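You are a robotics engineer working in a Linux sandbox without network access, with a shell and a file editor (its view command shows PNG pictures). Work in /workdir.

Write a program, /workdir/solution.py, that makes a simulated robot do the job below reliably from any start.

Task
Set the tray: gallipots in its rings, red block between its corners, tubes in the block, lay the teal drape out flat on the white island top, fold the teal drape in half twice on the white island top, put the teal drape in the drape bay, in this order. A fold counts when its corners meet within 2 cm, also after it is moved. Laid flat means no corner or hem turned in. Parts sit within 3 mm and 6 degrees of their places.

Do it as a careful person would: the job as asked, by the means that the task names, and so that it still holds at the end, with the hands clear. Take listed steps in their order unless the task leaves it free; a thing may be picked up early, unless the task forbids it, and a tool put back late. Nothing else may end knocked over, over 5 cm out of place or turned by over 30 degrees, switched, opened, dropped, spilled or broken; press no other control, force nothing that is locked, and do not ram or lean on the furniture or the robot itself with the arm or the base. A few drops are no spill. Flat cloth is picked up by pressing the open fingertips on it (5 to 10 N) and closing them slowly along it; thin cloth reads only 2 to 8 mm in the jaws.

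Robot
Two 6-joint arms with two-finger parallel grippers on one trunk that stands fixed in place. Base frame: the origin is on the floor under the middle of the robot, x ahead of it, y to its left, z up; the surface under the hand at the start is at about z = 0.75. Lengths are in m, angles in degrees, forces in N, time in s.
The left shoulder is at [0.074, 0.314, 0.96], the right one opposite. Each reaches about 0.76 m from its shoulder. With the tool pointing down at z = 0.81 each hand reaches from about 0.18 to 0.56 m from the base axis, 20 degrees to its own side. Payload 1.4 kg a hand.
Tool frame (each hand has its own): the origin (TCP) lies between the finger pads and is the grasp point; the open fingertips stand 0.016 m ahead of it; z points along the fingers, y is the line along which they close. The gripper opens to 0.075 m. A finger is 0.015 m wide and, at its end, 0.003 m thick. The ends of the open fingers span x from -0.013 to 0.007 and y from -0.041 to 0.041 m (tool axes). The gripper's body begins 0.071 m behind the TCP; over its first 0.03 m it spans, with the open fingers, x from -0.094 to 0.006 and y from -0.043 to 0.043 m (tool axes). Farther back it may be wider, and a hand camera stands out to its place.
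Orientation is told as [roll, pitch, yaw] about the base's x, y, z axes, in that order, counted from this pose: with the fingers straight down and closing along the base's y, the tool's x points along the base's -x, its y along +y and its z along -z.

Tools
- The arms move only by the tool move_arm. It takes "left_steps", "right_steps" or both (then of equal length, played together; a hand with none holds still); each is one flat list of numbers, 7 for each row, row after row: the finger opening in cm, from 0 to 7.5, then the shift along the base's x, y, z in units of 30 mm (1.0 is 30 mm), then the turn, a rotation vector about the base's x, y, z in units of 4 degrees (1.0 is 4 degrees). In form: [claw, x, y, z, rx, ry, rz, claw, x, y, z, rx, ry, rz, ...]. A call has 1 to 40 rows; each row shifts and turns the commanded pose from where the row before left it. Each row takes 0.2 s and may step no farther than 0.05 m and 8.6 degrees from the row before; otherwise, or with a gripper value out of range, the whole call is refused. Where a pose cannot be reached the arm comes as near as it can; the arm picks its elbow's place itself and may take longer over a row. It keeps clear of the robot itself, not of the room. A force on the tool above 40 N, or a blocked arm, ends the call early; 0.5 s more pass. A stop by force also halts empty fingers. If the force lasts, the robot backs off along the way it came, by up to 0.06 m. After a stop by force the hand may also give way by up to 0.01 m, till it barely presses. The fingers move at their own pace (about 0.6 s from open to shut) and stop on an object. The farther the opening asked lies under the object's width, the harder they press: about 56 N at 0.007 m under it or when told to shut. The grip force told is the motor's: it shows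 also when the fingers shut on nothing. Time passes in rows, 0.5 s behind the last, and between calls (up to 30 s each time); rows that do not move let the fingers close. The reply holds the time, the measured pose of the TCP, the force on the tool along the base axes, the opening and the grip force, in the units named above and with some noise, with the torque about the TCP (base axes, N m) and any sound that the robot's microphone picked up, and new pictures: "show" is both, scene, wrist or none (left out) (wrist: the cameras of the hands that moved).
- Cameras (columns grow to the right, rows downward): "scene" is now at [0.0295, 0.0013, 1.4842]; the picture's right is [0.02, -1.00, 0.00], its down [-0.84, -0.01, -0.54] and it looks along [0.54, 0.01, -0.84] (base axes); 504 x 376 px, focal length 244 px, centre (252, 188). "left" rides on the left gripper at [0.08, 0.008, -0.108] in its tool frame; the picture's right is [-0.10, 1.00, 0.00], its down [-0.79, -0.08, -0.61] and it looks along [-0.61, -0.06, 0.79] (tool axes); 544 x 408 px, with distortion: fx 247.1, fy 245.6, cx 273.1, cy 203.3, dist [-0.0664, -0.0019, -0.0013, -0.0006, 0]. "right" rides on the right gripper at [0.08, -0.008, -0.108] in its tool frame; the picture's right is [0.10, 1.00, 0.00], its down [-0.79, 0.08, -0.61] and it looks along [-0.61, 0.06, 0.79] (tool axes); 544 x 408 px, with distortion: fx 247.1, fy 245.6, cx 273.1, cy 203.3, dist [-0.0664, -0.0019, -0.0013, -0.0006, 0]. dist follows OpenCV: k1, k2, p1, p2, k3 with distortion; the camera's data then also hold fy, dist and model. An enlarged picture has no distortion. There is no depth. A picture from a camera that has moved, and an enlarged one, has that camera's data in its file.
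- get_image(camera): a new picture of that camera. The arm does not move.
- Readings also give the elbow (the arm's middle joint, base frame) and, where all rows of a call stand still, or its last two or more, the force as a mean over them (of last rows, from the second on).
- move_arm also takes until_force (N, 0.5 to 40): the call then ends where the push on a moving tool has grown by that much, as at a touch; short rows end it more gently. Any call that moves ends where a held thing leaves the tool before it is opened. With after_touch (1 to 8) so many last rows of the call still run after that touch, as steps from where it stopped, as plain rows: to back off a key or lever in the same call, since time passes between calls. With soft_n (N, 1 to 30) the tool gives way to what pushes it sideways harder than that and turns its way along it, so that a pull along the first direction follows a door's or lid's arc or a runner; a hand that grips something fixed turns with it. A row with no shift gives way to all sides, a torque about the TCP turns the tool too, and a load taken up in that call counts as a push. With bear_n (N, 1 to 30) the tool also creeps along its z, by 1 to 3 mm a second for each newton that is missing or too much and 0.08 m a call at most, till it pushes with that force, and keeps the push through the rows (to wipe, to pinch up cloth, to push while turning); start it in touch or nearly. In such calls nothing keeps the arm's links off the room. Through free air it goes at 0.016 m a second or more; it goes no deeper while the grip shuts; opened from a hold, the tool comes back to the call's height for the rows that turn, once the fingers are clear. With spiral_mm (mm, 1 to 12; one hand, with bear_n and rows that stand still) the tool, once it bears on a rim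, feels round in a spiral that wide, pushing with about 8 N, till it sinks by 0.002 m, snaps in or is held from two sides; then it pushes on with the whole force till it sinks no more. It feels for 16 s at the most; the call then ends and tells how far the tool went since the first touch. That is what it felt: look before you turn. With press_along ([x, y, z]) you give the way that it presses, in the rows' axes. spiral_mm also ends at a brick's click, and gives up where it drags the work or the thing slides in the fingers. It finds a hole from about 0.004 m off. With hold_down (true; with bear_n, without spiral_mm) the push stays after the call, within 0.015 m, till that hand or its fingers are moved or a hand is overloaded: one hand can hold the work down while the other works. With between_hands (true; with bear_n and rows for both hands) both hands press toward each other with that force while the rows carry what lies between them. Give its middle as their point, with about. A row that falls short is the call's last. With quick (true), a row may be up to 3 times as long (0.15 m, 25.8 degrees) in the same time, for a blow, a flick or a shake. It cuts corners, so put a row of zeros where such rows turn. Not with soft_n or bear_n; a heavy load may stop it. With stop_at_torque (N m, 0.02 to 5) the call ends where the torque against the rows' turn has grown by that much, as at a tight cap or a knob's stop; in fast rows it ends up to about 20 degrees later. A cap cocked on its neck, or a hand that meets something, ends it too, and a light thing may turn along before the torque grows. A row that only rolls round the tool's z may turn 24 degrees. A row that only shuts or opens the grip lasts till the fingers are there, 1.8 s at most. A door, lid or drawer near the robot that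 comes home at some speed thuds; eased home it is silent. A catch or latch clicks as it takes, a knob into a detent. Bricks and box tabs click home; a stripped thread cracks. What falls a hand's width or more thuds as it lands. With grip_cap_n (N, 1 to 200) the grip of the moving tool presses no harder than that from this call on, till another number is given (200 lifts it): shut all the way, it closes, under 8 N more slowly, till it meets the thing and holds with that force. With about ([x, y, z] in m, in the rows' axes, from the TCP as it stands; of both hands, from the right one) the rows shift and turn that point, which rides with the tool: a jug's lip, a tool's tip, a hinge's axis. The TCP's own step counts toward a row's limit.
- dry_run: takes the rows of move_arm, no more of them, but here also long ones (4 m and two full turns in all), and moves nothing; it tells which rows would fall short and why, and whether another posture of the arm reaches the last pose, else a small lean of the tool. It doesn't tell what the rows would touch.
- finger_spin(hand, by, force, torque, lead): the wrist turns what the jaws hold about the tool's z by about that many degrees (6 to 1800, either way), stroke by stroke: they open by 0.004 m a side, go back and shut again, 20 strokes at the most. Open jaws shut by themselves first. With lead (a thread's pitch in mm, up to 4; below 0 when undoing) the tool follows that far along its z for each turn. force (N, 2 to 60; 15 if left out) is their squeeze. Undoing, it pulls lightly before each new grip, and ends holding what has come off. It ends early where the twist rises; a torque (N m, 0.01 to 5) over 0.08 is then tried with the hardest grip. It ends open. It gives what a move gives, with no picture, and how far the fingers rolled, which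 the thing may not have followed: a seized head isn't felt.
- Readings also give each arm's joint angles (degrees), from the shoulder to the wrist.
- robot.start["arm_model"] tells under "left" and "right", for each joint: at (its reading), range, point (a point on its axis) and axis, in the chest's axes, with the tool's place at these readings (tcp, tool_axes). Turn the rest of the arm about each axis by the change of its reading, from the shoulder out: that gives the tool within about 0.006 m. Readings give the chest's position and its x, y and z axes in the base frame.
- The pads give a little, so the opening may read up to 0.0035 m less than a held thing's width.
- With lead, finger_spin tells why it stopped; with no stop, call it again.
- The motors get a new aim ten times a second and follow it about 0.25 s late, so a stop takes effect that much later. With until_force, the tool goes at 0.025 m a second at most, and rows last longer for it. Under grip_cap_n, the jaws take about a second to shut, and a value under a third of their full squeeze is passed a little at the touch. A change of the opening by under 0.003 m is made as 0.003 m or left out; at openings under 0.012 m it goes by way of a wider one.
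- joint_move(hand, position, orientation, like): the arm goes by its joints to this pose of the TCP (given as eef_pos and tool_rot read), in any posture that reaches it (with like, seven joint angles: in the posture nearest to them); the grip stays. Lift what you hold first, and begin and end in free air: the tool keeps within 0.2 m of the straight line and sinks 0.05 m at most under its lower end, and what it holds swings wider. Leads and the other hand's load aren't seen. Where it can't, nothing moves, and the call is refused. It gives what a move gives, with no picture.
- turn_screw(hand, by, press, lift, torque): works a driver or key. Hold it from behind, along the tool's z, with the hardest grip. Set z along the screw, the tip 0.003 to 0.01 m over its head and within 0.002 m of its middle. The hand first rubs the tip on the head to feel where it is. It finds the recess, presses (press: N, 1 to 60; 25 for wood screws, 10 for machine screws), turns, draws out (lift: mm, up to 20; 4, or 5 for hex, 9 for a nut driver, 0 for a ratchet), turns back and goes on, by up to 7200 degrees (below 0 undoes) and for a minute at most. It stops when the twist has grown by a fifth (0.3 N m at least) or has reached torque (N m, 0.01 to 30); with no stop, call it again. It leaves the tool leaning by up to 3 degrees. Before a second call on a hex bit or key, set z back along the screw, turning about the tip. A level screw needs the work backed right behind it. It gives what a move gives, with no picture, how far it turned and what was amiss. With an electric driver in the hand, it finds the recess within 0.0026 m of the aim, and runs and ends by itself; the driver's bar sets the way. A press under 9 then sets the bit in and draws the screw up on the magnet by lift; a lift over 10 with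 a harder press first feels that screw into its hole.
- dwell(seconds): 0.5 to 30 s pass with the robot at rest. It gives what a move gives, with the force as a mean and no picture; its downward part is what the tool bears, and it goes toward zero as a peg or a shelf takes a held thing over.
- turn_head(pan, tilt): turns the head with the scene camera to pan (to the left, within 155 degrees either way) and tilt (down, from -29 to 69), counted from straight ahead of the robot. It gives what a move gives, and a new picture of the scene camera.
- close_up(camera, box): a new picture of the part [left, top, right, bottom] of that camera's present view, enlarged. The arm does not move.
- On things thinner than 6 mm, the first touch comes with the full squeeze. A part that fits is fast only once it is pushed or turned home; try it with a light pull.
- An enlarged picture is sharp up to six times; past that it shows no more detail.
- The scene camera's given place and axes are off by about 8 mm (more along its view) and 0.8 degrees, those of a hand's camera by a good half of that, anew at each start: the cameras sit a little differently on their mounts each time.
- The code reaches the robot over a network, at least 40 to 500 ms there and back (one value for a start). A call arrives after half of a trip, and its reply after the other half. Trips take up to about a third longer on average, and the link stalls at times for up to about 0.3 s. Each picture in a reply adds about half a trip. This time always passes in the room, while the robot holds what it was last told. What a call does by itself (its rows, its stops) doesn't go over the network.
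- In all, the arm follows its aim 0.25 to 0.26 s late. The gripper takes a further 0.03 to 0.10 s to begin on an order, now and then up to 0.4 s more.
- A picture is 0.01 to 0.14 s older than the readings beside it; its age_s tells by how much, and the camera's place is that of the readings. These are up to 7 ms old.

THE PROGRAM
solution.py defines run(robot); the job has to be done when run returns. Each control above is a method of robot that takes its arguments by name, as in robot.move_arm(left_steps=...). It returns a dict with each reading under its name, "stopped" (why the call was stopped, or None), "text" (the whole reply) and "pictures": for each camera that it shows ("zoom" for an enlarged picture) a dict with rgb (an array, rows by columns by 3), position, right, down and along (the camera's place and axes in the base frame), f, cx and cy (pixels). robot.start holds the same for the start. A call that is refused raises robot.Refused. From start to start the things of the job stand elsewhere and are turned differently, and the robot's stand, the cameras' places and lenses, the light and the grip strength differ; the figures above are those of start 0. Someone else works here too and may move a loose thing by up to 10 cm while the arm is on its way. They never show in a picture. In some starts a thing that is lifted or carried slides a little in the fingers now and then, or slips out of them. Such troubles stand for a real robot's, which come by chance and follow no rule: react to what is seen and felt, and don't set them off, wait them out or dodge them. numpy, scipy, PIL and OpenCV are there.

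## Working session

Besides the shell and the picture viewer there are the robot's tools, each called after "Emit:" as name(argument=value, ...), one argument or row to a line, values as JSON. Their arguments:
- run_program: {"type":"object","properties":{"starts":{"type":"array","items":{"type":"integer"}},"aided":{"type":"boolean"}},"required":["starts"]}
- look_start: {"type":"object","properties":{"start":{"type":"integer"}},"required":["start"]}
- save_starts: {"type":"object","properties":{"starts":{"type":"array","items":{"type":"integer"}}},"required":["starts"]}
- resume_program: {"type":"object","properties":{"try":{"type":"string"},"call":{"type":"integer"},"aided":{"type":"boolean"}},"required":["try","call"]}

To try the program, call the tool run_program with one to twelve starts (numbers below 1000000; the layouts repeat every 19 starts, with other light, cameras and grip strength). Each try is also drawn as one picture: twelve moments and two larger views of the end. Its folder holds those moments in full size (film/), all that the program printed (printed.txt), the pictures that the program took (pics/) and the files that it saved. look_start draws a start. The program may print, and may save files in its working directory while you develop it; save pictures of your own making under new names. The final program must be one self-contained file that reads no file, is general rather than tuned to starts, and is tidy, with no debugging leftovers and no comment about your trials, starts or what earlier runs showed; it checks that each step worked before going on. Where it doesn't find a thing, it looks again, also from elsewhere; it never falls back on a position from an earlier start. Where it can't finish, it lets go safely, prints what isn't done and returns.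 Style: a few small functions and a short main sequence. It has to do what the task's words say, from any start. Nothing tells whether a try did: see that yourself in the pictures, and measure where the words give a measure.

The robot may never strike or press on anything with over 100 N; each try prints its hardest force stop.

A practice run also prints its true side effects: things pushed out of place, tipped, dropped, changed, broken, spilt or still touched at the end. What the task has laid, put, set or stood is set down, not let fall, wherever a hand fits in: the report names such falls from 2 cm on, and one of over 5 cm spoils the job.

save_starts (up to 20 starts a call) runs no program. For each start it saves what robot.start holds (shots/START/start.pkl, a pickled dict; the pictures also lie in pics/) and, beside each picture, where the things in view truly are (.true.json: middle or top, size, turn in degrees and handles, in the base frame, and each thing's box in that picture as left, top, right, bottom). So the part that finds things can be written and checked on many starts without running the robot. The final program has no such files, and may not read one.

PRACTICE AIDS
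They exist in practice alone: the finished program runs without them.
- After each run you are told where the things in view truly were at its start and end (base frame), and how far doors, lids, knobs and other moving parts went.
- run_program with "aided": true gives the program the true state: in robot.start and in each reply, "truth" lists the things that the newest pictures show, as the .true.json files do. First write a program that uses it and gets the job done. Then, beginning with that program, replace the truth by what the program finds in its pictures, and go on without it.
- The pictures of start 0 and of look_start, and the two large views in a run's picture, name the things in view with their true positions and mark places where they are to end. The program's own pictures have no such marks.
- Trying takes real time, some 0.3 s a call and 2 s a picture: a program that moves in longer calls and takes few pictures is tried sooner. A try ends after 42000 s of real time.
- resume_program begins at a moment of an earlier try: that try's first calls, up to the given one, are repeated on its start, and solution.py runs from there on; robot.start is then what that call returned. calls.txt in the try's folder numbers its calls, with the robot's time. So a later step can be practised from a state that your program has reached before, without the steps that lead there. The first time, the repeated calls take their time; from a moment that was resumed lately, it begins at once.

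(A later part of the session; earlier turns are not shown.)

Emit:
run_program(
  starts=[57,58,59,60,61,62,63,64,65,66,67,68],
  aided=true,
)

```text
start 57: the program ran to its end; ended at 523 s after 242 calls; force stops 0; side effects: none; picture: runs/101_start57/film.png
truly, at the start (base frame, m): steel gallipot middle [0.287, 0.375, 0.765], turned -32.0 degrees; steel gallipot middle [0.36, 0.375, 0.765], turned -90.0 degrees; red tube block middle [0.425, 0.362, 0.764], turned -100.0 degrees; flushing tube middle [0.519, 0.37, 0.794], turned -107.0 degrees; flushing tube middle [0.561, 0.357, 0.794], turned -107.0 degrees; teal drape middle [0.434, -0.245, 0.756], its own corners [[0.354, -0.088, 0.751], [0.28, -0.433, 0.751], [0.496, -0.38, 0.751], [0.569, -0.05, 0.751]], 48% lying open; white island top top [0.475, -0.165, 0.75], turned -90.0 degrees; drape bay top [0.486, 0.18, 0.754], turned -90.0 degrees; transfer tray middle [0.428, 0.18, 0.76], turned -90.0 degrees; island labels drawer middle [0.36, 0.115, 0.617], slid to 0.0 (shut 0.0, open 0.361); white tube stand middle [0.54, 0.363, 0.763], turned -107.0 degrees
truly, at the end (base frame, m): steel gallipot middle [0.287, 0.375, 0.765], turned -32.0 degrees; steel gallipot middle [0.36, 0.375, 0.765], turned -90.0 degrees; red tube block middle [0.425, 0.362, 0.764], turned -100.0 degrees; flushing tube middle [0.519, 0.37, 0.794], turned -107.0 degrees; flushing tube middle [0.561, 0.357, 0.794], turned -107.0 degrees; teal drape middle [0.485, 0.187, 0.76], its own corners [[0.555, 0.08, 0.756], [0.564, 0.077, 0.756], [0.543, 0.077, 0.76], [0.56, 0.083, 0.755]], 25% lying open; white island top top [0.475, -0.165, 0.75], turned -90.0 degrees; drape bay top [0.486, 0.18,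 0.754], turned -90.0 degrees; island denuding drawer middle [0.36, -0.495, 0.617], slid to 0.0 (shut 0.0, open 0.361); yellow carry incubator lid middle [0.329, -0.905, 0.913], turned to -0.0 degrees (shut 0.0, open 95.0); yellow carry incubator middle [0.34, -0.905, 0.838], turned 90.0 degrees; white tube stand middle [0.54, 0.363, 0.763], turned -107.0 degrees; yellow carry incubator power switch middle [0.472, -0.843, 0.807], turned to -11.0 degrees (shut -11.0, open 11.0)
truly, parts that move: island labels drawer slides from 0 (shut) to 361 (open) mm: 0 at the start, 0 to 0 on the way, 0 at the end; island denuding drawer slides from 0 (shut) to 361 (open) mm: 0 at the start, 0 to 0 on the way, 0 at the end; yellow carry incubator lid turns from 0 (shut) to 95 (open) degrees: -0 at the start, -0 to -0 on the way, -0 at the end; island tissue drawer slides from 0 (shut) to 361 (open) mm: 0 at the start, 0 to 0 on the way, 0 at the end; island fourth cable flap turns from 0 (shut) to 95 (open) degrees: -0 at the start, -0 to -0 on the way, -0 at the end; island blocks drawer slides from 0 (shut) to 361 (open) mm: 0 at the start, 0 to 0 on the way, 0 at the end; island third cable flap turns from 0 (shut) to 95 (open) degrees: -0 at the start, -0 to -0 on the way, -0 at the end; yellow carry incubator power switch turns from -11 (shut) to 11 (open) degrees: -11 at the start, -11 to -11 on the way, -11 at the end

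start 58: the program ran to its end; ended at 478 s after 251 calls; force stops 0; side effects: none; picture: runs/101_start58/film.png
truly, at the start (base frame, m): steel gallipot middle [0.282, 0.377, 0.765], turned 84.0 degrees; steel gallipot middle [0.344, 0.351, 0.765], turned -84.0 degrees; red tube block middle [0.429, 0.376, 0.764], turned -93.0 degrees; flushing tube middle [0.496, 0.386, 0.794], turned -88.0 degrees; flushing tube middle [0.54, 0.387, 0.794], turned -88.0 degrees; teal drape middle [0.413, -0.225, 0.756], its own corners [[0.325, -0.072, 0.751], [0.269, -0.42, 0.751], [0.482, -0.356, 0.751], [0.538, -0.023, 0.752]], 47% lying open; white island top top [0.475, -0.165, 0.75], turned -90.0 degrees; drape bay top [0.486, 0.18, 0.754], turned -90.0 degrees; transfer tray middle [0.428, 0.18, 0.76], turned -90.0 degrees; white tube stand middle [0.518, 0.387, 0.763], turned -88.0 degrees; island labels drawer middle [0.36, 0.115, 0.617], slid to 0.0 (shut 0.0, open 0.361)
truly, at the end (base frame, m): steel gallipot middle [0.282, 0.377, 0.765], turned 84.0 degrees; steel gallipot middle [0.344, 0.351, 0.765], turned -84.0 degrees; red tube block middle [0.429, 0.376, 0.764], turned -93.0 degrees; flushing tube middle [0.496, 0.386, 0.794], turned -88.0 degrees; flushing tube middle [0.54, 0.387, 0.794], turned -88.0 degrees; teal drape middle [0.483, 0.178, 0.759], its own corners [[0.549, 0.059, 0.756], [0.551, 0.064, 0.758], [0.529, 0.065, 0.76], [0.551, 0.064, 0.755]], 25% lying open; white island top top [0.475, -0.165, 0.75], turned -90.0 degrees; drape bay top [0.486, 0.18, 0.754], turned -90.0 degrees; island denuding drawer middle [0.36, -0.495, 0.617], slid to 0.0 (shut 0.0, open 0.361); yellow carry incubator lid middle [0.329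, -0.905, 0.913], turned to -0.0 degrees (shut 0.0, open 95.0); white tube stand middle [0.518, 0.387, 0.763], turned -88.0 degrees; yellow carry incubator middle [0.34, -0.905, 0.838], turned 90.0 degrees; yellow carry incubator power switch middle [0.472, -0.843, 0.807], turned to -11.0 degrees (shut -11.0, open 11.0)
truly, parts that move: island labels drawer slides from 0 (shut) to 361 (open) mm: 0 at the start, 0 to 0 on the way, 0 at the end; island denuding drawer slides from 0 (shut) to 361 (open) mm: 0 at the start, 0 to 0 on the way, 0 at the end; yellow carry incubator lid turns from 0 (shut) to 95 (open) degrees: -0 at the start, -0 to -0 on the way, -0 at the end; island tissue drawer slides from 0 (shut) to 361 (open) mm: 0 at the start, 0 to 0 on the way, 0 at the end; island blocks drawer slides from 0 (shut) to 361 (open) mm: 0 at the start, 0 to 0 on the way, 0 at the end; island fourth cable flap turns from 0 (shut) to 95 (open) degrees: -0 at the start, -0 to -0 on the way, -0 at the end; island third cable flap turns from 0 (shut) to 95 (open) degrees: -0 at the start, -0 to -0 on the way, -0 at the end; yellow carry incubator power switch turns from -11 (shut) to 11 (open) degrees: -11 at the start, -11 to -11 on the way, -11 at the end

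start 59: the program ran to its end; ended at 486 s after 261 calls; force stops 1, the hardest at 40 N; side effects: none; picture: runs/101_start59/film.png
truly, at the start (base frame, m): steel gallipot middle [0.286, 0.352, 0.765], turned -104.0 degrees; steel gallipot middle [0.37, 0.327, 0.765], turned -84.0 degrees; red tube block middle [0.484, 0.326, 0.764], turned -111.0 degrees; flushing tube middle [0.573, 0.314, 0.794], turned -62.0 degrees; flushing tube middle [0.612, 0.335, 0.794], turned -62.0 degrees; teal drape middle [0.353, -0.274, 0.756], its own corners [[0.236, -0.142, 0.751], [0.249, -0.494, 0.751], [0.446, -0.39, 0.751], [0.435, -0.053, 0.751]], 48% lying open; white island top top [0.475, -0.215, 0.75], turned -90.0 degrees; drape bay top [0.486, 0.13, 0.754], turned -90.0 degrees; transfer tray middle [0.428, 0.13, 0.76], turned -90.0 degrees; island labels drawer middle [0.36, 0.065, 0.617], slid to 0.0 (shut 0.0, open 0.361)
truly, at the end (base frame, m): steel gallipot middle [0.286, 0.352, 0.765], turned -104.0 degrees; steel gallipot middle [0.37, 0.327, 0.765], turned -84.0 degrees; red tube block middle [0.484, 0.326, 0.764], turned -111.0 degrees; flushing tube middle [0.573, 0.314, 0.794], turned -62.0 degrees; flushing tube middle [0.612, 0.335, 0.794], turned -62.0 degrees; teal drape middle [0.492, 0.125, 0.759], its own corners [[0.567, 0.016, 0.757], [0.568, 0.015, 0.758], [0.556, 0.014, 0.76], [0.566, 0.022, 0.755]], 26% lying open; white island top top [0.475, -0.215, 0.75], turned -90.0 degrees; drape bay top [0.486, 0.13, 0.754], turned -90.0 degrees; island denuding drawer middle [0.36, -0.545, 0.617], slid to 0.0 (shut 0.0, open 0.361)
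truly, parts that move: island labels drawer slides from 0 (shut) to 361 (open) mm: 0 at the start, 0 to 0 on the way, 0 at the end; island denuding drawer slides from 0 (shut) to 361 (open) mm: 0 at the start, 0 to 0 on the way, 0 at the end; yellow carry incubator lid turns from 0 (shut) to 95 (open) degrees: -0 at the start, -0 to -0 on the way, -0 at the end; island tissue drawer slides from 0 (shut) to 361 (open) mm: 0 at the start, 0 to 0 on the way, 0 at the end; island blocks drawer slides from 0 (shut) to 361 (open) mm: 0 at the start, 0 to 0 on the way, 0 at the end; island fourth cable flap turns from 0 (shut) to 95 (open) degrees: -0 at the start, -0 to -0 on the way, -0 at the end; island third cable flap turns from 0 (shut) to 95 (open) degrees: -0 at the start, -0 to -0 on the way, -0 at the end

start 60: the program ran to its end; ended at 53 s after 28 calls; force stops 0; side effects: none; picture: runs/101_start60/film.png
truly, at the start (base frame, m): steel gallipot middle [0.314, 0.423, 0.765], turned 122.0 degrees; steel gallipot middle [0.399, 0.449, 0.765], turned -63.0 degrees; red tube block middle [0.531, 0.421, 0.764], turned -99.0 degrees; flushing tube middle [0.629, 0.447, 0.794], turned -86.0 degrees; flushing tube middle [0.673, 0.45, 0.794], turned -86.0 degrees; teal drape middle [0.429, -0.178, 0.756], its own corners [[0.363, -0.015, 0.751], [0.259, -0.352, 0.751], [0.479, -0.318, 0.751], [0.58, 0.004, 0.751]], 47% lying open; white island top top [0.525, -0.115, 0.75], turned -90.0 degrees; drape bay top [0.536, 0.23, 0.754], turned -90.0 degrees; transfer tray middle [0.478, 0.23, 0.76], turned -90.0 degrees
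truly, at the end (base frame, m): steel gallipot middle [0.314, 0.423, 0.765], turned 122.0 degrees; steel gallipot middle [0.399, 0.449, 0.765], turned -63.0 degrees; red tube block middle [0.531, 0.421, 0.764], turned -99.0 degrees; flushing tube middle [0.629, 0.447, 0.794], turned -86.0 degrees; flushing tube middle [0.673, 0.45, 0.794], turned -86.0 degrees; teal drape middle [0.429, -0.178, 0.756], its own corners [[0.363, -0.015, 0.751], [0.259, -0.352, 0.751], [0.479, -0.318, 0.751], [0.58, 0.004, 0.751]], 47% lying open; white island top top [0.525, -0.115, 0.75], turned -90.0 degrees; drape bay top [0.536, 0.23, 0.754], turned -90.0 degrees; yellow carry incubator lid middle [0.379, -0.855, 0.913], turned to -0.0 degrees (shut 0.0, open 95.0); island denuding drawer middle [0.41, -0.445, 0.617], slid to 0.0 (shut 0.0, open 0.361); yellow carry incubator middle [0.39, -0.855, 0.838], turned 90.0 degrees; transfer tray middle [0.478, 0.23, 0.76], turned -90.0 degrees
truly, parts that move: island denuding drawer slides from 0 (shut) to 361 (open) mm: 0 at the start, 0 to 0 on the way, 0 at the end; yellow carry incubator lid turns from 0 (shut) to 95 (open) degrees: -0 at the start, -0 to -0 on the way, -0 at the end; island labels drawer slides from 0 (shut) to 361 (open) mm: 0 at the start, 0 to 0 on the way, 0 at the end; island tissue drawer slides from 0 (shut) to 361 (open) mm: 0 at the start, 0 to 0 on the way, 0 at the end
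Stopped because the right hand's camera did not find the tray's marks. Not done: x, lay the drape out flat, fold the drape in half, fold it in half again, put the drape in its bay.

start 61: the program ran to its end; ended at 448 s after 238 calls; force stops 0; side effects: none; picture: runs/101_start61/film.png
truly, at the start (base frame, m): steel gallipot middle [0.306, 0.308, 0.765], turned -158.0 degrees; steel gallipot middle [0.438, 0.328, 0.765], turned -105.0 degrees; red tube block middle [0.497, 0.331, 0.764], turned -91.0 degrees; flushing tube middle [0.553, 0.345, 0.794], turned -90.0 degrees; flushing tube middle [0.597, 0.345, 0.794], turned -90.0 degrees; teal drape middle [0.443, -0.259, 0.756], its own corners [[0.305, -0.148, 0.751], [0.378, -0.493, 0.751], [0.554, -0.357, 0.751], [0.486, -0.026, 0.751]], 47% lying open; white island top top [0.525, -0.215, 0.75], turned -90.0 degrees; drape bay top [0.536, 0.13, 0.754], turned -90.0 degrees; transfer tray middle [0.478, 0.13, 0.76], turned -90.0 degrees; island labels drawer middle [0.41, 0.065, 0.617], slid to 0.0 (shut 0.0, open 0.361); white tube stand middle [0.575, 0.345, 0.763], turned -90.0 degrees
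truly, at the end (base frame, m): steel gallipot middle [0.306, 0.308, 0.765], turned -158.0 degrees; steel gallipot middle [0.438, 0.328, 0.765], turned -105.0 degrees; red tube block middle [0.497, 0.331, 0.764], turned -91.0 degrees; flushing tube middle [0.553, 0.345, 0.794], turned -90.0 degrees; flushing tube middle [0.597, 0.345, 0.794], turned -90.0 degrees; teal drape middle [0.537, 0.131, 0.76], its own corners [[0.609, 0.014, 0.757], [0.605, 0.017, 0.758], [0.588, 0.02, 0.762], [0.609, 0.022, 0.755]], 25% lying open; white island top top [0.525, -0.215, 0.75], turned -90.0 degrees; drape bay top [0.536, 0.13, 0.754], turned -90.0 degrees; island denuding drawer middle [0.41, -0.545, 0.617], slid to 0.0 (shut 0.0, open 0.361)
truly, parts that move: island labels drawer slides from 0 (shut) to 361 (open) mm: 0 at the start, 0 to 0 on the way, 0 at the end; island denuding drawer slides from 0 (shut) to 361 (open) mm: 0 at the start, 0 to 0 on the way, 0 at the end; island tissue drawer slides from 0 (shut) to 361 (open) mm: 0 at the start, 0 to 0 on the way, 0 at the end; island blocks drawer slides from 0 (shut) to 361 (open) mm: 0 at the start, 0 to 0 on the way, 0 at the end; island fourth cable flap turns from 0 (shut) to 95 (open) degrees: -0 at the start, -0 to -0 on the way, -0 at the end

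start 62: the program ran to its end; ended at 464 s after 249 calls; force stops 0; side effects: none; picture: runs/101_start62/film.png
truly, at the start (base frame, m): steel gallipot middle [0.297, 0.436, 0.765], turned -108.0 degrees; steel gallipot middle [0.391, 0.409, 0.765], turned -100.0 degrees; red tube block middle [0.505, 0.425, 0.764], turned -90.0 degrees; flushing tube middle [0.578, 0.427, 0.794], turned -68.0 degrees; flushing tube middle [0.619, 0.443, 0.794], turned -68.0 degrees; teal drape middle [0.461, -0.187, 0.756], its own corners [[0.399, -0.021, 0.751], [0.286, -0.355, 0.751], [0.508, -0.327, 0.751], [0.617, -0.009, 0.751]], 48% lying open; white island top top [0.525, -0.115, 0.75], turned -90.0 degrees; drape bay top [0.536, 0.23, 0.754], turned -90.0 degrees; transfer tray middle [0.478, 0.23, 0.76], turned -90.0 degrees; island labels drawer middle [0.41, 0.165, 0.617], slid to 0.0 (shut 0.0, open 0.361)
truly, at the end (base frame, m): steel gallipot middle [0.297, 0.436, 0.765], turned -108.0 degrees; steel gallipot middle [0.391, 0.409, 0.765], turned -100.0 degrees; red tube block middle [0.505, 0.425, 0.764], turned -90.0 degrees; flushing tube middle [0.578, 0.427, 0.794], turned -68.0 degrees; flushing tube middle [0.619, 0.443, 0.794], turned -68.0 degrees; teal drape middle [0.541, 0.234, 0.759], its own corners [[0.618, 0.121, 0.757], [0.622, 0.138, 0.758], [0.615, 0.129, 0.76], [0.618, 0.124, 0.755]], 26% lying open; white island top top [0.525, -0.115, 0.75], turned -90.0 degrees; drape bay top [0.536, 0.23, 0.754], turned -90.0 degrees; yellow carry incubator lid middle [0.379, -0.855, 0.913], turned to -0.0 degrees (shut 0.0, open 95.0); yellow carry incubator middle [0.39, -0.855, 0.838], turned 90.0 degrees; island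 denuding drawer middle [0.41, -0.445, 0.617], slid to 0.0 (shut 0.0, open 0.361)
truly, parts that move: island labels drawer slides from 0 (shut) to 361 (open) mm: 0 at the start, 0 to 0 on the way, 0 at the end; yellow carry incubator lid turns from 0 (shut) to 95 (open) degrees: -0 at the start, -0 to -0 on the way, -0 at the end; island denuding drawer slides from 0 (shut) to 361 (open) mm: 0 at the start, 0 to 0 on the way, 0 at the end; island tissue drawer slides from 0 (shut) to 361 (open) mm: 0 at the start, 0 to 0 on the way, 0 at the end; island fourth cable flap turns from 0 (shut) to 95 (open) degrees: -0 at the start, -0 to -0 on the way, -0 at the end; island blocks drawer slides from 0 (shut) to 361 (open) mm: 0 at the start, 0 to 0 on the way, 0 at the end; island third cable flap turns from 0 (shut) to 95 (open) degrees: -0 at the start, -0 to -0 on the way, -0 at the end

start 63: the program ran to its end; ended at 363 s after 182 calls; force stops 0; side effects: none; picture: runs/101_start63/film.png
truly, at the start (base frame, m): steel gallipot middle [0.335, 0.45, 0.765], turned -66.0 degrees; steel gallipot middle [0.407, 0.444, 0.765], turned -100.0 degrees; red tube block middle [0.478, 0.443, 0.764], turned -91.0 degrees; flushing tube middle [0.542, 0.437, 0.794], turned -93.0 degrees; flushing tube middle [0.586, 0.435, 0.794], turned -93.0 degrees; teal drape middle [0.432, -0.176, 0.756], its own corners [[0.348, -0.021, 0.751], [0.283, -0.368, 0.751], [0.497, -0.309, 0.751], [0.562, 0.022, 0.751]], 48% lying open; white island top top [0.525, -0.115, 0.75], turned -90.0 degrees; drape bay top [0.536, 0.23, 0.754], turned -90.0 degrees; transfer tray middle [0.478, 0.23, 0.76], turned -90.0 degrees; island labels drawer middle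 [0.41, 0.165, 0.617], slid to 0.0 (shut 0.0, open 0.361)
truly, at the end (base frame, m): steel gallipot middle [0.335, 0.45, 0.765], turned -66.0 degrees; steel gallipot middle [0.407, 0.444, 0.765], turned -100.0 degrees; red tube block middle [0.478, 0.443, 0.764], turned -91.0 degrees; flushing tube middle [0.542, 0.437, 0.794], turned -93.0 degrees; flushing tube middle [0.586, 0.435, 0.794], turned -93.0 degrees; teal drape middle [0.548, -0.202, 0.753], its own corners [[0.722, -0.295, 0.766], [0.38, -0.306, 0.754], [0.381, -0.301, 0.751], [0.73, -0.295, 0.751]], 49% lying open; white island top top [0.525, -0.115, 0.75], turned -90.0 degrees; drape bay top [0.536, 0.23, 0.754], turned -90.0 degrees; yellow carry incubator lid middle [0.379, -0.855, 0.913], turned to -0.0 degrees (shut 0.0, open 95.0); island denuding drawer middle [0.41, -0.445, 0.617], slid to 0.0 (shut 0.0, open 0.361); yellow carry incubator middle [0.39, -0.855, 0.838], turned 90.0 degrees; white tube stand middle [0.564, 0.436, 0.763], turned -93.0 degrees
truly, parts that move: island labels drawer slides from 0 (shut) to 361 (open) mm: 0 at the start, 0 to 0 on the way, 0 at the end; island denuding drawer slides from 0 (shut) to 361 (open) mm: 0 at the start, 0 to 0 on the way, 0 at the end; yellow carry incubator lid turns from 0 (shut) to 95 (open) degrees: -0 at the start, -0 to -0 on the way, -0 at the end; island tissue drawer slides from 0 (shut) to 361 (open) mm: 0 at the start, 0 to 0 on the way, 0 at the end; island blocks drawer slides from 0 (shut) to 361 (open) mm: 0 at the start, 0 to 0 on the way, 0 at the end; island fourth cable flap turns from 0 (shut) to 95 (open) degrees: -0 at the start, -0 to -0 on the way, -0 at the end; island third cable flap turns from 0 (shut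) to 95 (open) degrees: -0 at the start, -0 to -0 on the way, -0 at the end
Stopped because the drape's corner could not be taken between the fingers. Not done: fold it in half again, put the drape in its bay.

start 64: the program ran to its end; ended at 427 s after 239 calls; force stops 0; side effects: none; picture: runs/101_start64/film.png
truly, at the start (base frame, m): steel gallipot middle [0.292, 0.447, 0.765], turned -98.0 degrees; steel gallipot middle [0.354, 0.402, 0.765], turned -90.0 degrees; red tube block middle [0.469, 0.431, 0.764], turned -92.0 degrees; flushing tube middle [0.595, 0.449, 0.794], turned -102.0 degrees; flushing tube middle [0.638, 0.44, 0.794], turned -102.0 degrees; teal drape middle [0.428, -0.198, 0.756], its own corners [[0.322, -0.057, 0.751], [0.308, -0.41, 0.751], [0.512, -0.32, 0.751], [0.527, 0.017, 0.751]], 47% lying open; white island top top [0.525, -0.115, 0.75], turned -90.0 degrees; drape bay top [0.536, 0.23, 0.754], turned -90.0 degrees; transfer tray middle [0.478, 0.23, 0.76], turned -90.0 degrees; island labels drawer middle [0.41, 0.165, 0.617], slid to 0.0 (shut 0.0, open 0.361)
truly, at the end (base frame, m): steel gallipot middle [0.292, 0.447, 0.765], turned -98.0 degrees; steel gallipot middle [0.354, 0.402, 0.765], turned -90.0 degrees; red tube block middle [0.469, 0.431, 0.764], turned -92.0 degrees; flushing tube middle [0.595, 0.449, 0.794], turned -102.0 degrees; flushing tube middle [0.638, 0.44, 0.794], turned -102.0 degrees; teal drape middle [0.539, 0.229, 0.76], its own corners [[0.602, 0.11, 0.757], [0.599, 0.118, 0.758], [0.589, 0.115, 0.76], [0.602, 0.108, 0.755]], 25% lying open; white island top top [0.525, -0.115, 0.75], turned -90.0 degrees; drape bay top [0.536, 0.23, 0.754], turned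 -90.0 degrees; yellow carry incubator lid middle [0.379, -0.855, 0.913], turned to -0.0 degrees (shut 0.0, open 95.0); island denuding drawer middle [0.41, -0.445, 0.617], slid to 0.0 (shut 0.0, open 0.361); yellow carry incubator middle [0.39, -0.855, 0.838], turned 90.0 degrees
truly, parts that move: island labels drawer slides from 0 (shut) to 361 (open) mm: 0 at the start, 0 to 0 on the way, 0 at the end; island denuding drawer slides from 0 (shut) to 361 (open) mm: 0 at the start, 0 to 0 on the way, 0 at the end; yellow carry incubator lid turns from 0 (shut) to 95 (open) degrees: -0 at the start, -0 to -0 on the way, -0 at the end; island tissue drawer slides from 0 (shut) to 361 (open) mm: 0 at the start, 0 to 0 on the way, 0 at the end; island blocks drawer slides from 0 (shut) to 361 (open) mm: 0 at the start, 0 to 0 on the way, 0 at the end; island fourth cable flap turns from 0 (shut) to 95 (open) degrees: -0 at the start, -0 to -0 on the way, -0 at the end; island third cable flap turns from 0 (shut) to 95 (open) degrees: -0 at the start, -0 to -0 on the way, -0 at the end

start 65: the program ran to its end; ended at 444 s after 207 calls; force stops 0; side effects: none; picture: runs/101_start65/film.png
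truly, at the start (base frame, m): steel gallipot middle [0.248, 0.361, 0.765], turned -91.0 degrees; steel gallipot middle [0.371, 0.371, 0.765], turned -70.0 degrees; red tube block middle [0.494, 0.393, 0.764], turned -120.0 degrees; flushing tube middle [0.58, 0.377, 0.794], turned -67.0 degrees; flushing tube middle [0.621, 0.395, 0.794], turned -67.0 degrees; teal drape middle [0.418, -0.247, 0.756], its own corners [[0.322, -0.099, 0.751], [0.283, -0.45, 0.751], [0.492, -0.375, 0.751], [0.533, -0.041, 0.751]], 48% lying open; white island top top [0.475, -0.165, 0.75], turned -90.0 degrees; drape bay top [0.486, 0.18, 0.754], turned -90.0 degrees; transfer tray middle [0.428, 0.18, 0.76], turned -90.0 degrees; island labels drawer middle [0.36, 0.115, 0.617], slid to 0.0 (shut 0.0, open 0.361); white tube stand middle [0.6, 0.386, 0.763], turned -67.0 degrees
truly, at the end (base frame, m): steel gallipot middle [0.248, 0.361, 0.765], turned -91.0 degrees; steel gallipot middle [0.371, 0.371, 0.765], turned -70.0 degrees; red tube block middle [0.494, 0.393, 0.764], turned -120.0 degrees; flushing tube middle [0.58, 0.377, 0.794], turned -67.0 degrees; flushing tube middle [0.621, 0.395, 0.794], turned -67.0 degrees; teal drape middle [0.467, -0.214, 0.751], its own corners [[0.272, -0.013, 0.751], [0.285, -0.347, 0.769], [0.651, -0.409, 0.751], [0.685, -0.053, 0.751]], 99% lying open; white island top top [0.475, -0.165, 0.75], turned -90.0 degrees; drape bay top [0.486, 0.18, 0.754], turned -90.0 degrees; island denuding drawer middle [0.36, -0.495, 0.617], slid to 0.0 (shut 0.0, open 0.361); yellow carry incubator lid middle [0.329, -0.905, 0.913], turned to -0.0 degrees (shut 0.0, open 95.0); yellow carry incubator middle [0.34, -0.905, 0.838], turned 90.0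 degrees
truly, parts that move: island labels drawer slides from 0 (shut) to 361 (open) mm: 0 at the start, 0 to 0 on the way, 0 at the end; island denuding drawer slides from 0 (shut) to 361 (open) mm: 0 at the start, 0 to 0 on the way, 0 at the end; yellow carry incubator lid turns from 0 (shut) to 95 (open) degrees: -0 at the start, -0 to -0 on the way, -0 at the end; island tissue drawer slides from 0 (shut) to 361 (open) mm: 0 at the start, 0 to 0 on the way, 0 at the end; island blocks drawer slides from 0 (shut) to 361 (open) mm: 0 at the start, 0 to 0 on the way, 0 at the end; island third cable flap turns from 0 (shut) to 95 (open) degrees: -0 at the start, -0 to -0 on the way, -0 at the end; island fourth cable flap turns from 0 (shut) to 95 (open) degrees: -0 at the start, -0 to -0 on the way, -0 at the end
Stopped because the drape would not lie flat. Not done: lay the drape out flat, fold the drape in half, fold it in half again, put the drape in its bay.

start 66: the program ran to its end; ended at 522 s after 254 calls; force stops 0; side effects: none; picture: runs/101_start66/film.png
truly, at the start (base frame, m): steel gallipot middle [0.295, 0.306, 0.765], turned -78.0 degrees; steel gallipot middle [0.361, 0.283, 0.765], turned -91.0 degrees; red tube block middle [0.435, 0.279, 0.764], turned -99.0 degrees; flushing tube middle [0.529, 0.255, 0.794], turned -75.0 degrees; flushing tube middle [0.571, 0.266, 0.794], turned -75.0 degrees; teal drape middle [0.462, -0.344, 0.756], its own corners [[0.314, -0.248, 0.751], [0.423, -0.584, 0.751], [0.583, -0.43, 0.751], [0.482, -0.108, 0.751]], 48% lying open; white island top top [0.475, -0.265, 0.75], turned -90.0 degrees; drape bay top [0.486, 0.08, 0.754], turned -90.0 degrees; transfer tray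 middle [0.428, 0.08, 0.76], turned -90.0 degrees; white tube stand middle [0.55, 0.261, 0.763], turned -75.0 degrees; island labels drawer middle [0.36, 0.015, 0.617], slid to 0.0 (shut 0.0, open 0.361)
truly, at the end (base frame, m): steel gallipot middle [0.295, 0.306, 0.765], turned -78.0 degrees; steel gallipot middle [0.361, 0.283, 0.765], turned -91.0 degrees; red tube block middle [0.435, 0.279, 0.764], turned -99.0 degrees; flushing tube middle [0.529, 0.255, 0.794], turned -75.0 degrees; flushing tube middle [0.571, 0.266, 0.794], turned -75.0 degrees; teal drape middle [0.489, 0.095, 0.761], its own corners [[0.565, -0.013, 0.758], [0.57, -0.002, 0.758], [0.562, -0.008, 0.76], [0.566, -0.018, 0.755]], 25% lying open; white island top top [0.475, -0.265, 0.75], turned -90.0 degrees; drape bay top [0.486, 0.08, 0.754], turned -90.0 degrees; island denuding drawer middle [0.36, -0.595, 0.617], slid to 0.0 (shut 0.0, open 0.361)
truly, parts that move: island labels drawer slides from 0 (shut) to 361 (open) mm: 0 at the start, 0 to 0 on the way, 0 at the end; island denuding drawer slides from 0 (shut) to 361 (open) mm: 0 at the start, 0 to 0 on the way, 0 at the end; island tissue drawer slides from 0 (shut) to 361 (open) mm: 0 at the start, 0 to 0 on the way, 0 at the end; island third cable flap turns from 0 (shut) to 95 (open) degrees: -0 at the start, -0 to -0 on the way, -0 at the end; island blocks drawer slides from 0 (shut) to 361 (open) mm: 0 at the start, 0 to 0 on the way, 0 at the end; island fourth cable flap turns from 0 (shut) to 95 (open) degrees: -0 at the start, -0 to -0 on the way, -0 at the end

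start 67: the program ran to its end; ended at 443 s after 230 calls; force stops 0; side effects: none; picture: runs/101_start67/film.png
truly, at the start (base frame, m): steel gallipot middle [0.323, 0.312, 0.765], turned 144.0 degrees; steel gallipot middle [0.421, 0.3, 0.765], turned -82.0 degrees; red tube block middle [0.497, 0.337, 0.764], turned -100.0 degrees; flushing tube middle [0.571, 0.342, 0.794], turned -99.0 degrees; flushing tube middle [0.615, 0.335, 0.794], turned -99.0 degrees; teal drape middle [0.485, -0.261, 0.756], its own corners [[0.338, -0.164, 0.751], [0.444, -0.501, 0.751], [0.605, -0.347, 0.751], [0.507, -0.026, 0.751]], 47% lying open; white island top top [0.525, -0.215, 0.75], turned -90.0 degrees; drape bay top [0.536, 0.13, 0.754], turned -90.0 degrees; transfer tray middle [0.478, 0.13, 0.76], turned -90.0 degrees; island labels drawer middle [0.41, 0.065, 0.617], slid to 0.0 (shut 0.0, open 0.361); white tube stand middle [0.593, 0.339, 0.763], turned -99.0 degrees
truly, at the end (base frame, m): steel gallipot middle [0.323, 0.312, 0.765], turned 144.0 degrees; steel gallipot middle [0.421, 0.3, 0.765], turned -82.0 degrees; red tube block middle [0.497, 0.337, 0.764], turned -100.0 degrees; flushing tube middle [0.571, 0.342, 0.794], turned -99.0 degrees; flushing tube middle [0.615, 0.335, 0.794], turned -99.0 degrees; teal drape middle [0.539, 0.134, 0.761], its own corners [[0.606, 0.022, 0.756], [0.607, 0.024, 0.758], [0.6, 0.023, 0.76], [0.608, 0.022, 0.755]], 24% lying open; white island top top [0.525, -0.215, 0.75], turned -90.0 degrees; drape bay top [0.536, 0.13, 0.754], turned -90.0 degrees; island denuding drawer middle [0.41, -0.545, 0.617], slid to 0.0 (shut 0.0, open 0.361)
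truly, parts that move: island labels drawer slides from 0 (shut) to 361 (open) mm: 0 at the start, 0 to 0 on the way, 0 at the end; island denuding drawer slides from 0 (shut) to 361 (open) mm: 0 at the start, 0 to 0 on the way, 0 at the end; island tissue drawer slides from 0 (shut) to 361 (open) mm: 0 at the start, 0 to 0 on the way, 0 at the end; island blocks drawer slides from 0 (shut) to 361 (open) mm: 0 at the start, 0 to 0 on the way, 0 at the end; island third cable flap turns from 0 (shut) to 95 (open) degrees: -0 at the start, -0 to -0 on the way, -0 at the end; island fourth cable flap turns from 0 (shut) to 95 (open) degrees: -0 at the start, -0 to -0 on the way, -0 at the end

start 68: the program ran to its end; ended at 506 s after 257 calls; force stops 0; side effects: none; picture: runs/101_start68/film.png
truly, at the start (base frame, m): steel gallipot middle [0.26, 0.421, 0.765], turned 161.0 degrees; steel gallipot middle [0.35, 0.411, 0.765], turned -94.0 degrees; red tube block middle [0.465, 0.419, 0.764], turned 109.0 degrees; flushing tube middle [0.581, 0.422, 0.794], turned -111.0 degrees; flushing tube middle [0.623, 0.407, 0.794], turned -111.0 degrees; teal drape middle [0.469, -0.171, 0.756], its own corners [[0.376, -0.021, 0.751], [0.332, -0.371, 0.751], [0.543, -0.3, 0.751], [0.587, 0.035, 0.751]], 47% lying open; white island top top [0.475, -0.115, 0.75], turned -90.0 degrees; drape bay top [0.486, 0.23, 0.754], turned -90.0 degrees; transfer tray middle [0.428, 0.23, 0.76], turned -90.0 degrees; island labels drawer middle [0.36, 0.165, 0.617], slid to 0.0 (shut 0.0, open 0.361)
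truly, at the end (base frame, m): steel gallipot middle [0.26, 0.421, 0.765], turned 161.0 degrees; steel gallipot middle [0.35, 0.411, 0.765], turned -94.0 degrees; red tube block middle [0.465, 0.419, 0.764], turned 109.0 degrees; flushing tube middle [0.581, 0.422, 0.794], turned -111.0 degrees; flushing tube middle [0.623, 0.407, 0.794], turned -111.0 degrees; teal drape middle [0.491, 0.224, 0.76], its own corners [[0.551, 0.105, 0.758], [0.573, 0.118, 0.755], [0.557, 0.115, 0.76], [0.562, 0.12, 0.755]], 27% lying open; white island top top [0.475, -0.115, 0.75], turned -90.0 degrees; drape bay top [0.486, 0.23, 0.754], turned -90.0 degrees; yellow carry incubator lid middle [0.329, -0.855, 0.913], turned to -0.0 degrees (shut 0.0, open 95.0); island denuding drawer middle [0.36, -0.445, 0.617], slid to 0.0 (shut 0.0, open 0.361); yellow carry incubator middle [0.34, -0.855, 0.838], turned 90.0 degrees; yellow carry incubator power switch middle [0.472, -0.793, 0.807], turned to -11.0 degrees (shut -11.0, open 11.0); yellow carry incubator latch middle [0.447, -0.855, 0.933], turned to 0.0 degrees (shut 0.0, open 90.0); transfer tray middle [0.428, 0.23, 0.76], turned -90.0 degrees
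truly, parts that move: island labels drawer slides from 0 (shut) to 361 (open) mm: 0 at the start, 0 to 0 on the way, 0 at the end; yellow carry incubator lid turns from 0 (shut) to 95 (open) degrees: -0 at the start, -0 to -0 on the way, -0 at the end; island denuding drawer slides from 0 (shut) to 361 (open) mm: 0 at the start, 0 to 0 on the way, 0 at the end; yellow carry incubator latch turns from 0 (shut) to 90 (open) degrees: 0 at the start, 0 to 0 on the way, 0 at the end; island tissue drawer slides from 0 (shut) to 361 (open) mm: 0 at the start, 0 to 0 on the way, 0 at the end; island fourth cable flap turns from 0 (shut) to 95 (open) degrees: -0 at the start, -0 to -0 on the way, -0 at the end; yellow carry incubator power switch turns from -11 (shut) to 11 (open) degrees: -11 at the start, -11 to -11 on the way, -11 at the end; island blocks drawer slides from 0 (shut) to 361 (open) mm: 0 at the start, 0 to 0 on the way, 0 at the end
```

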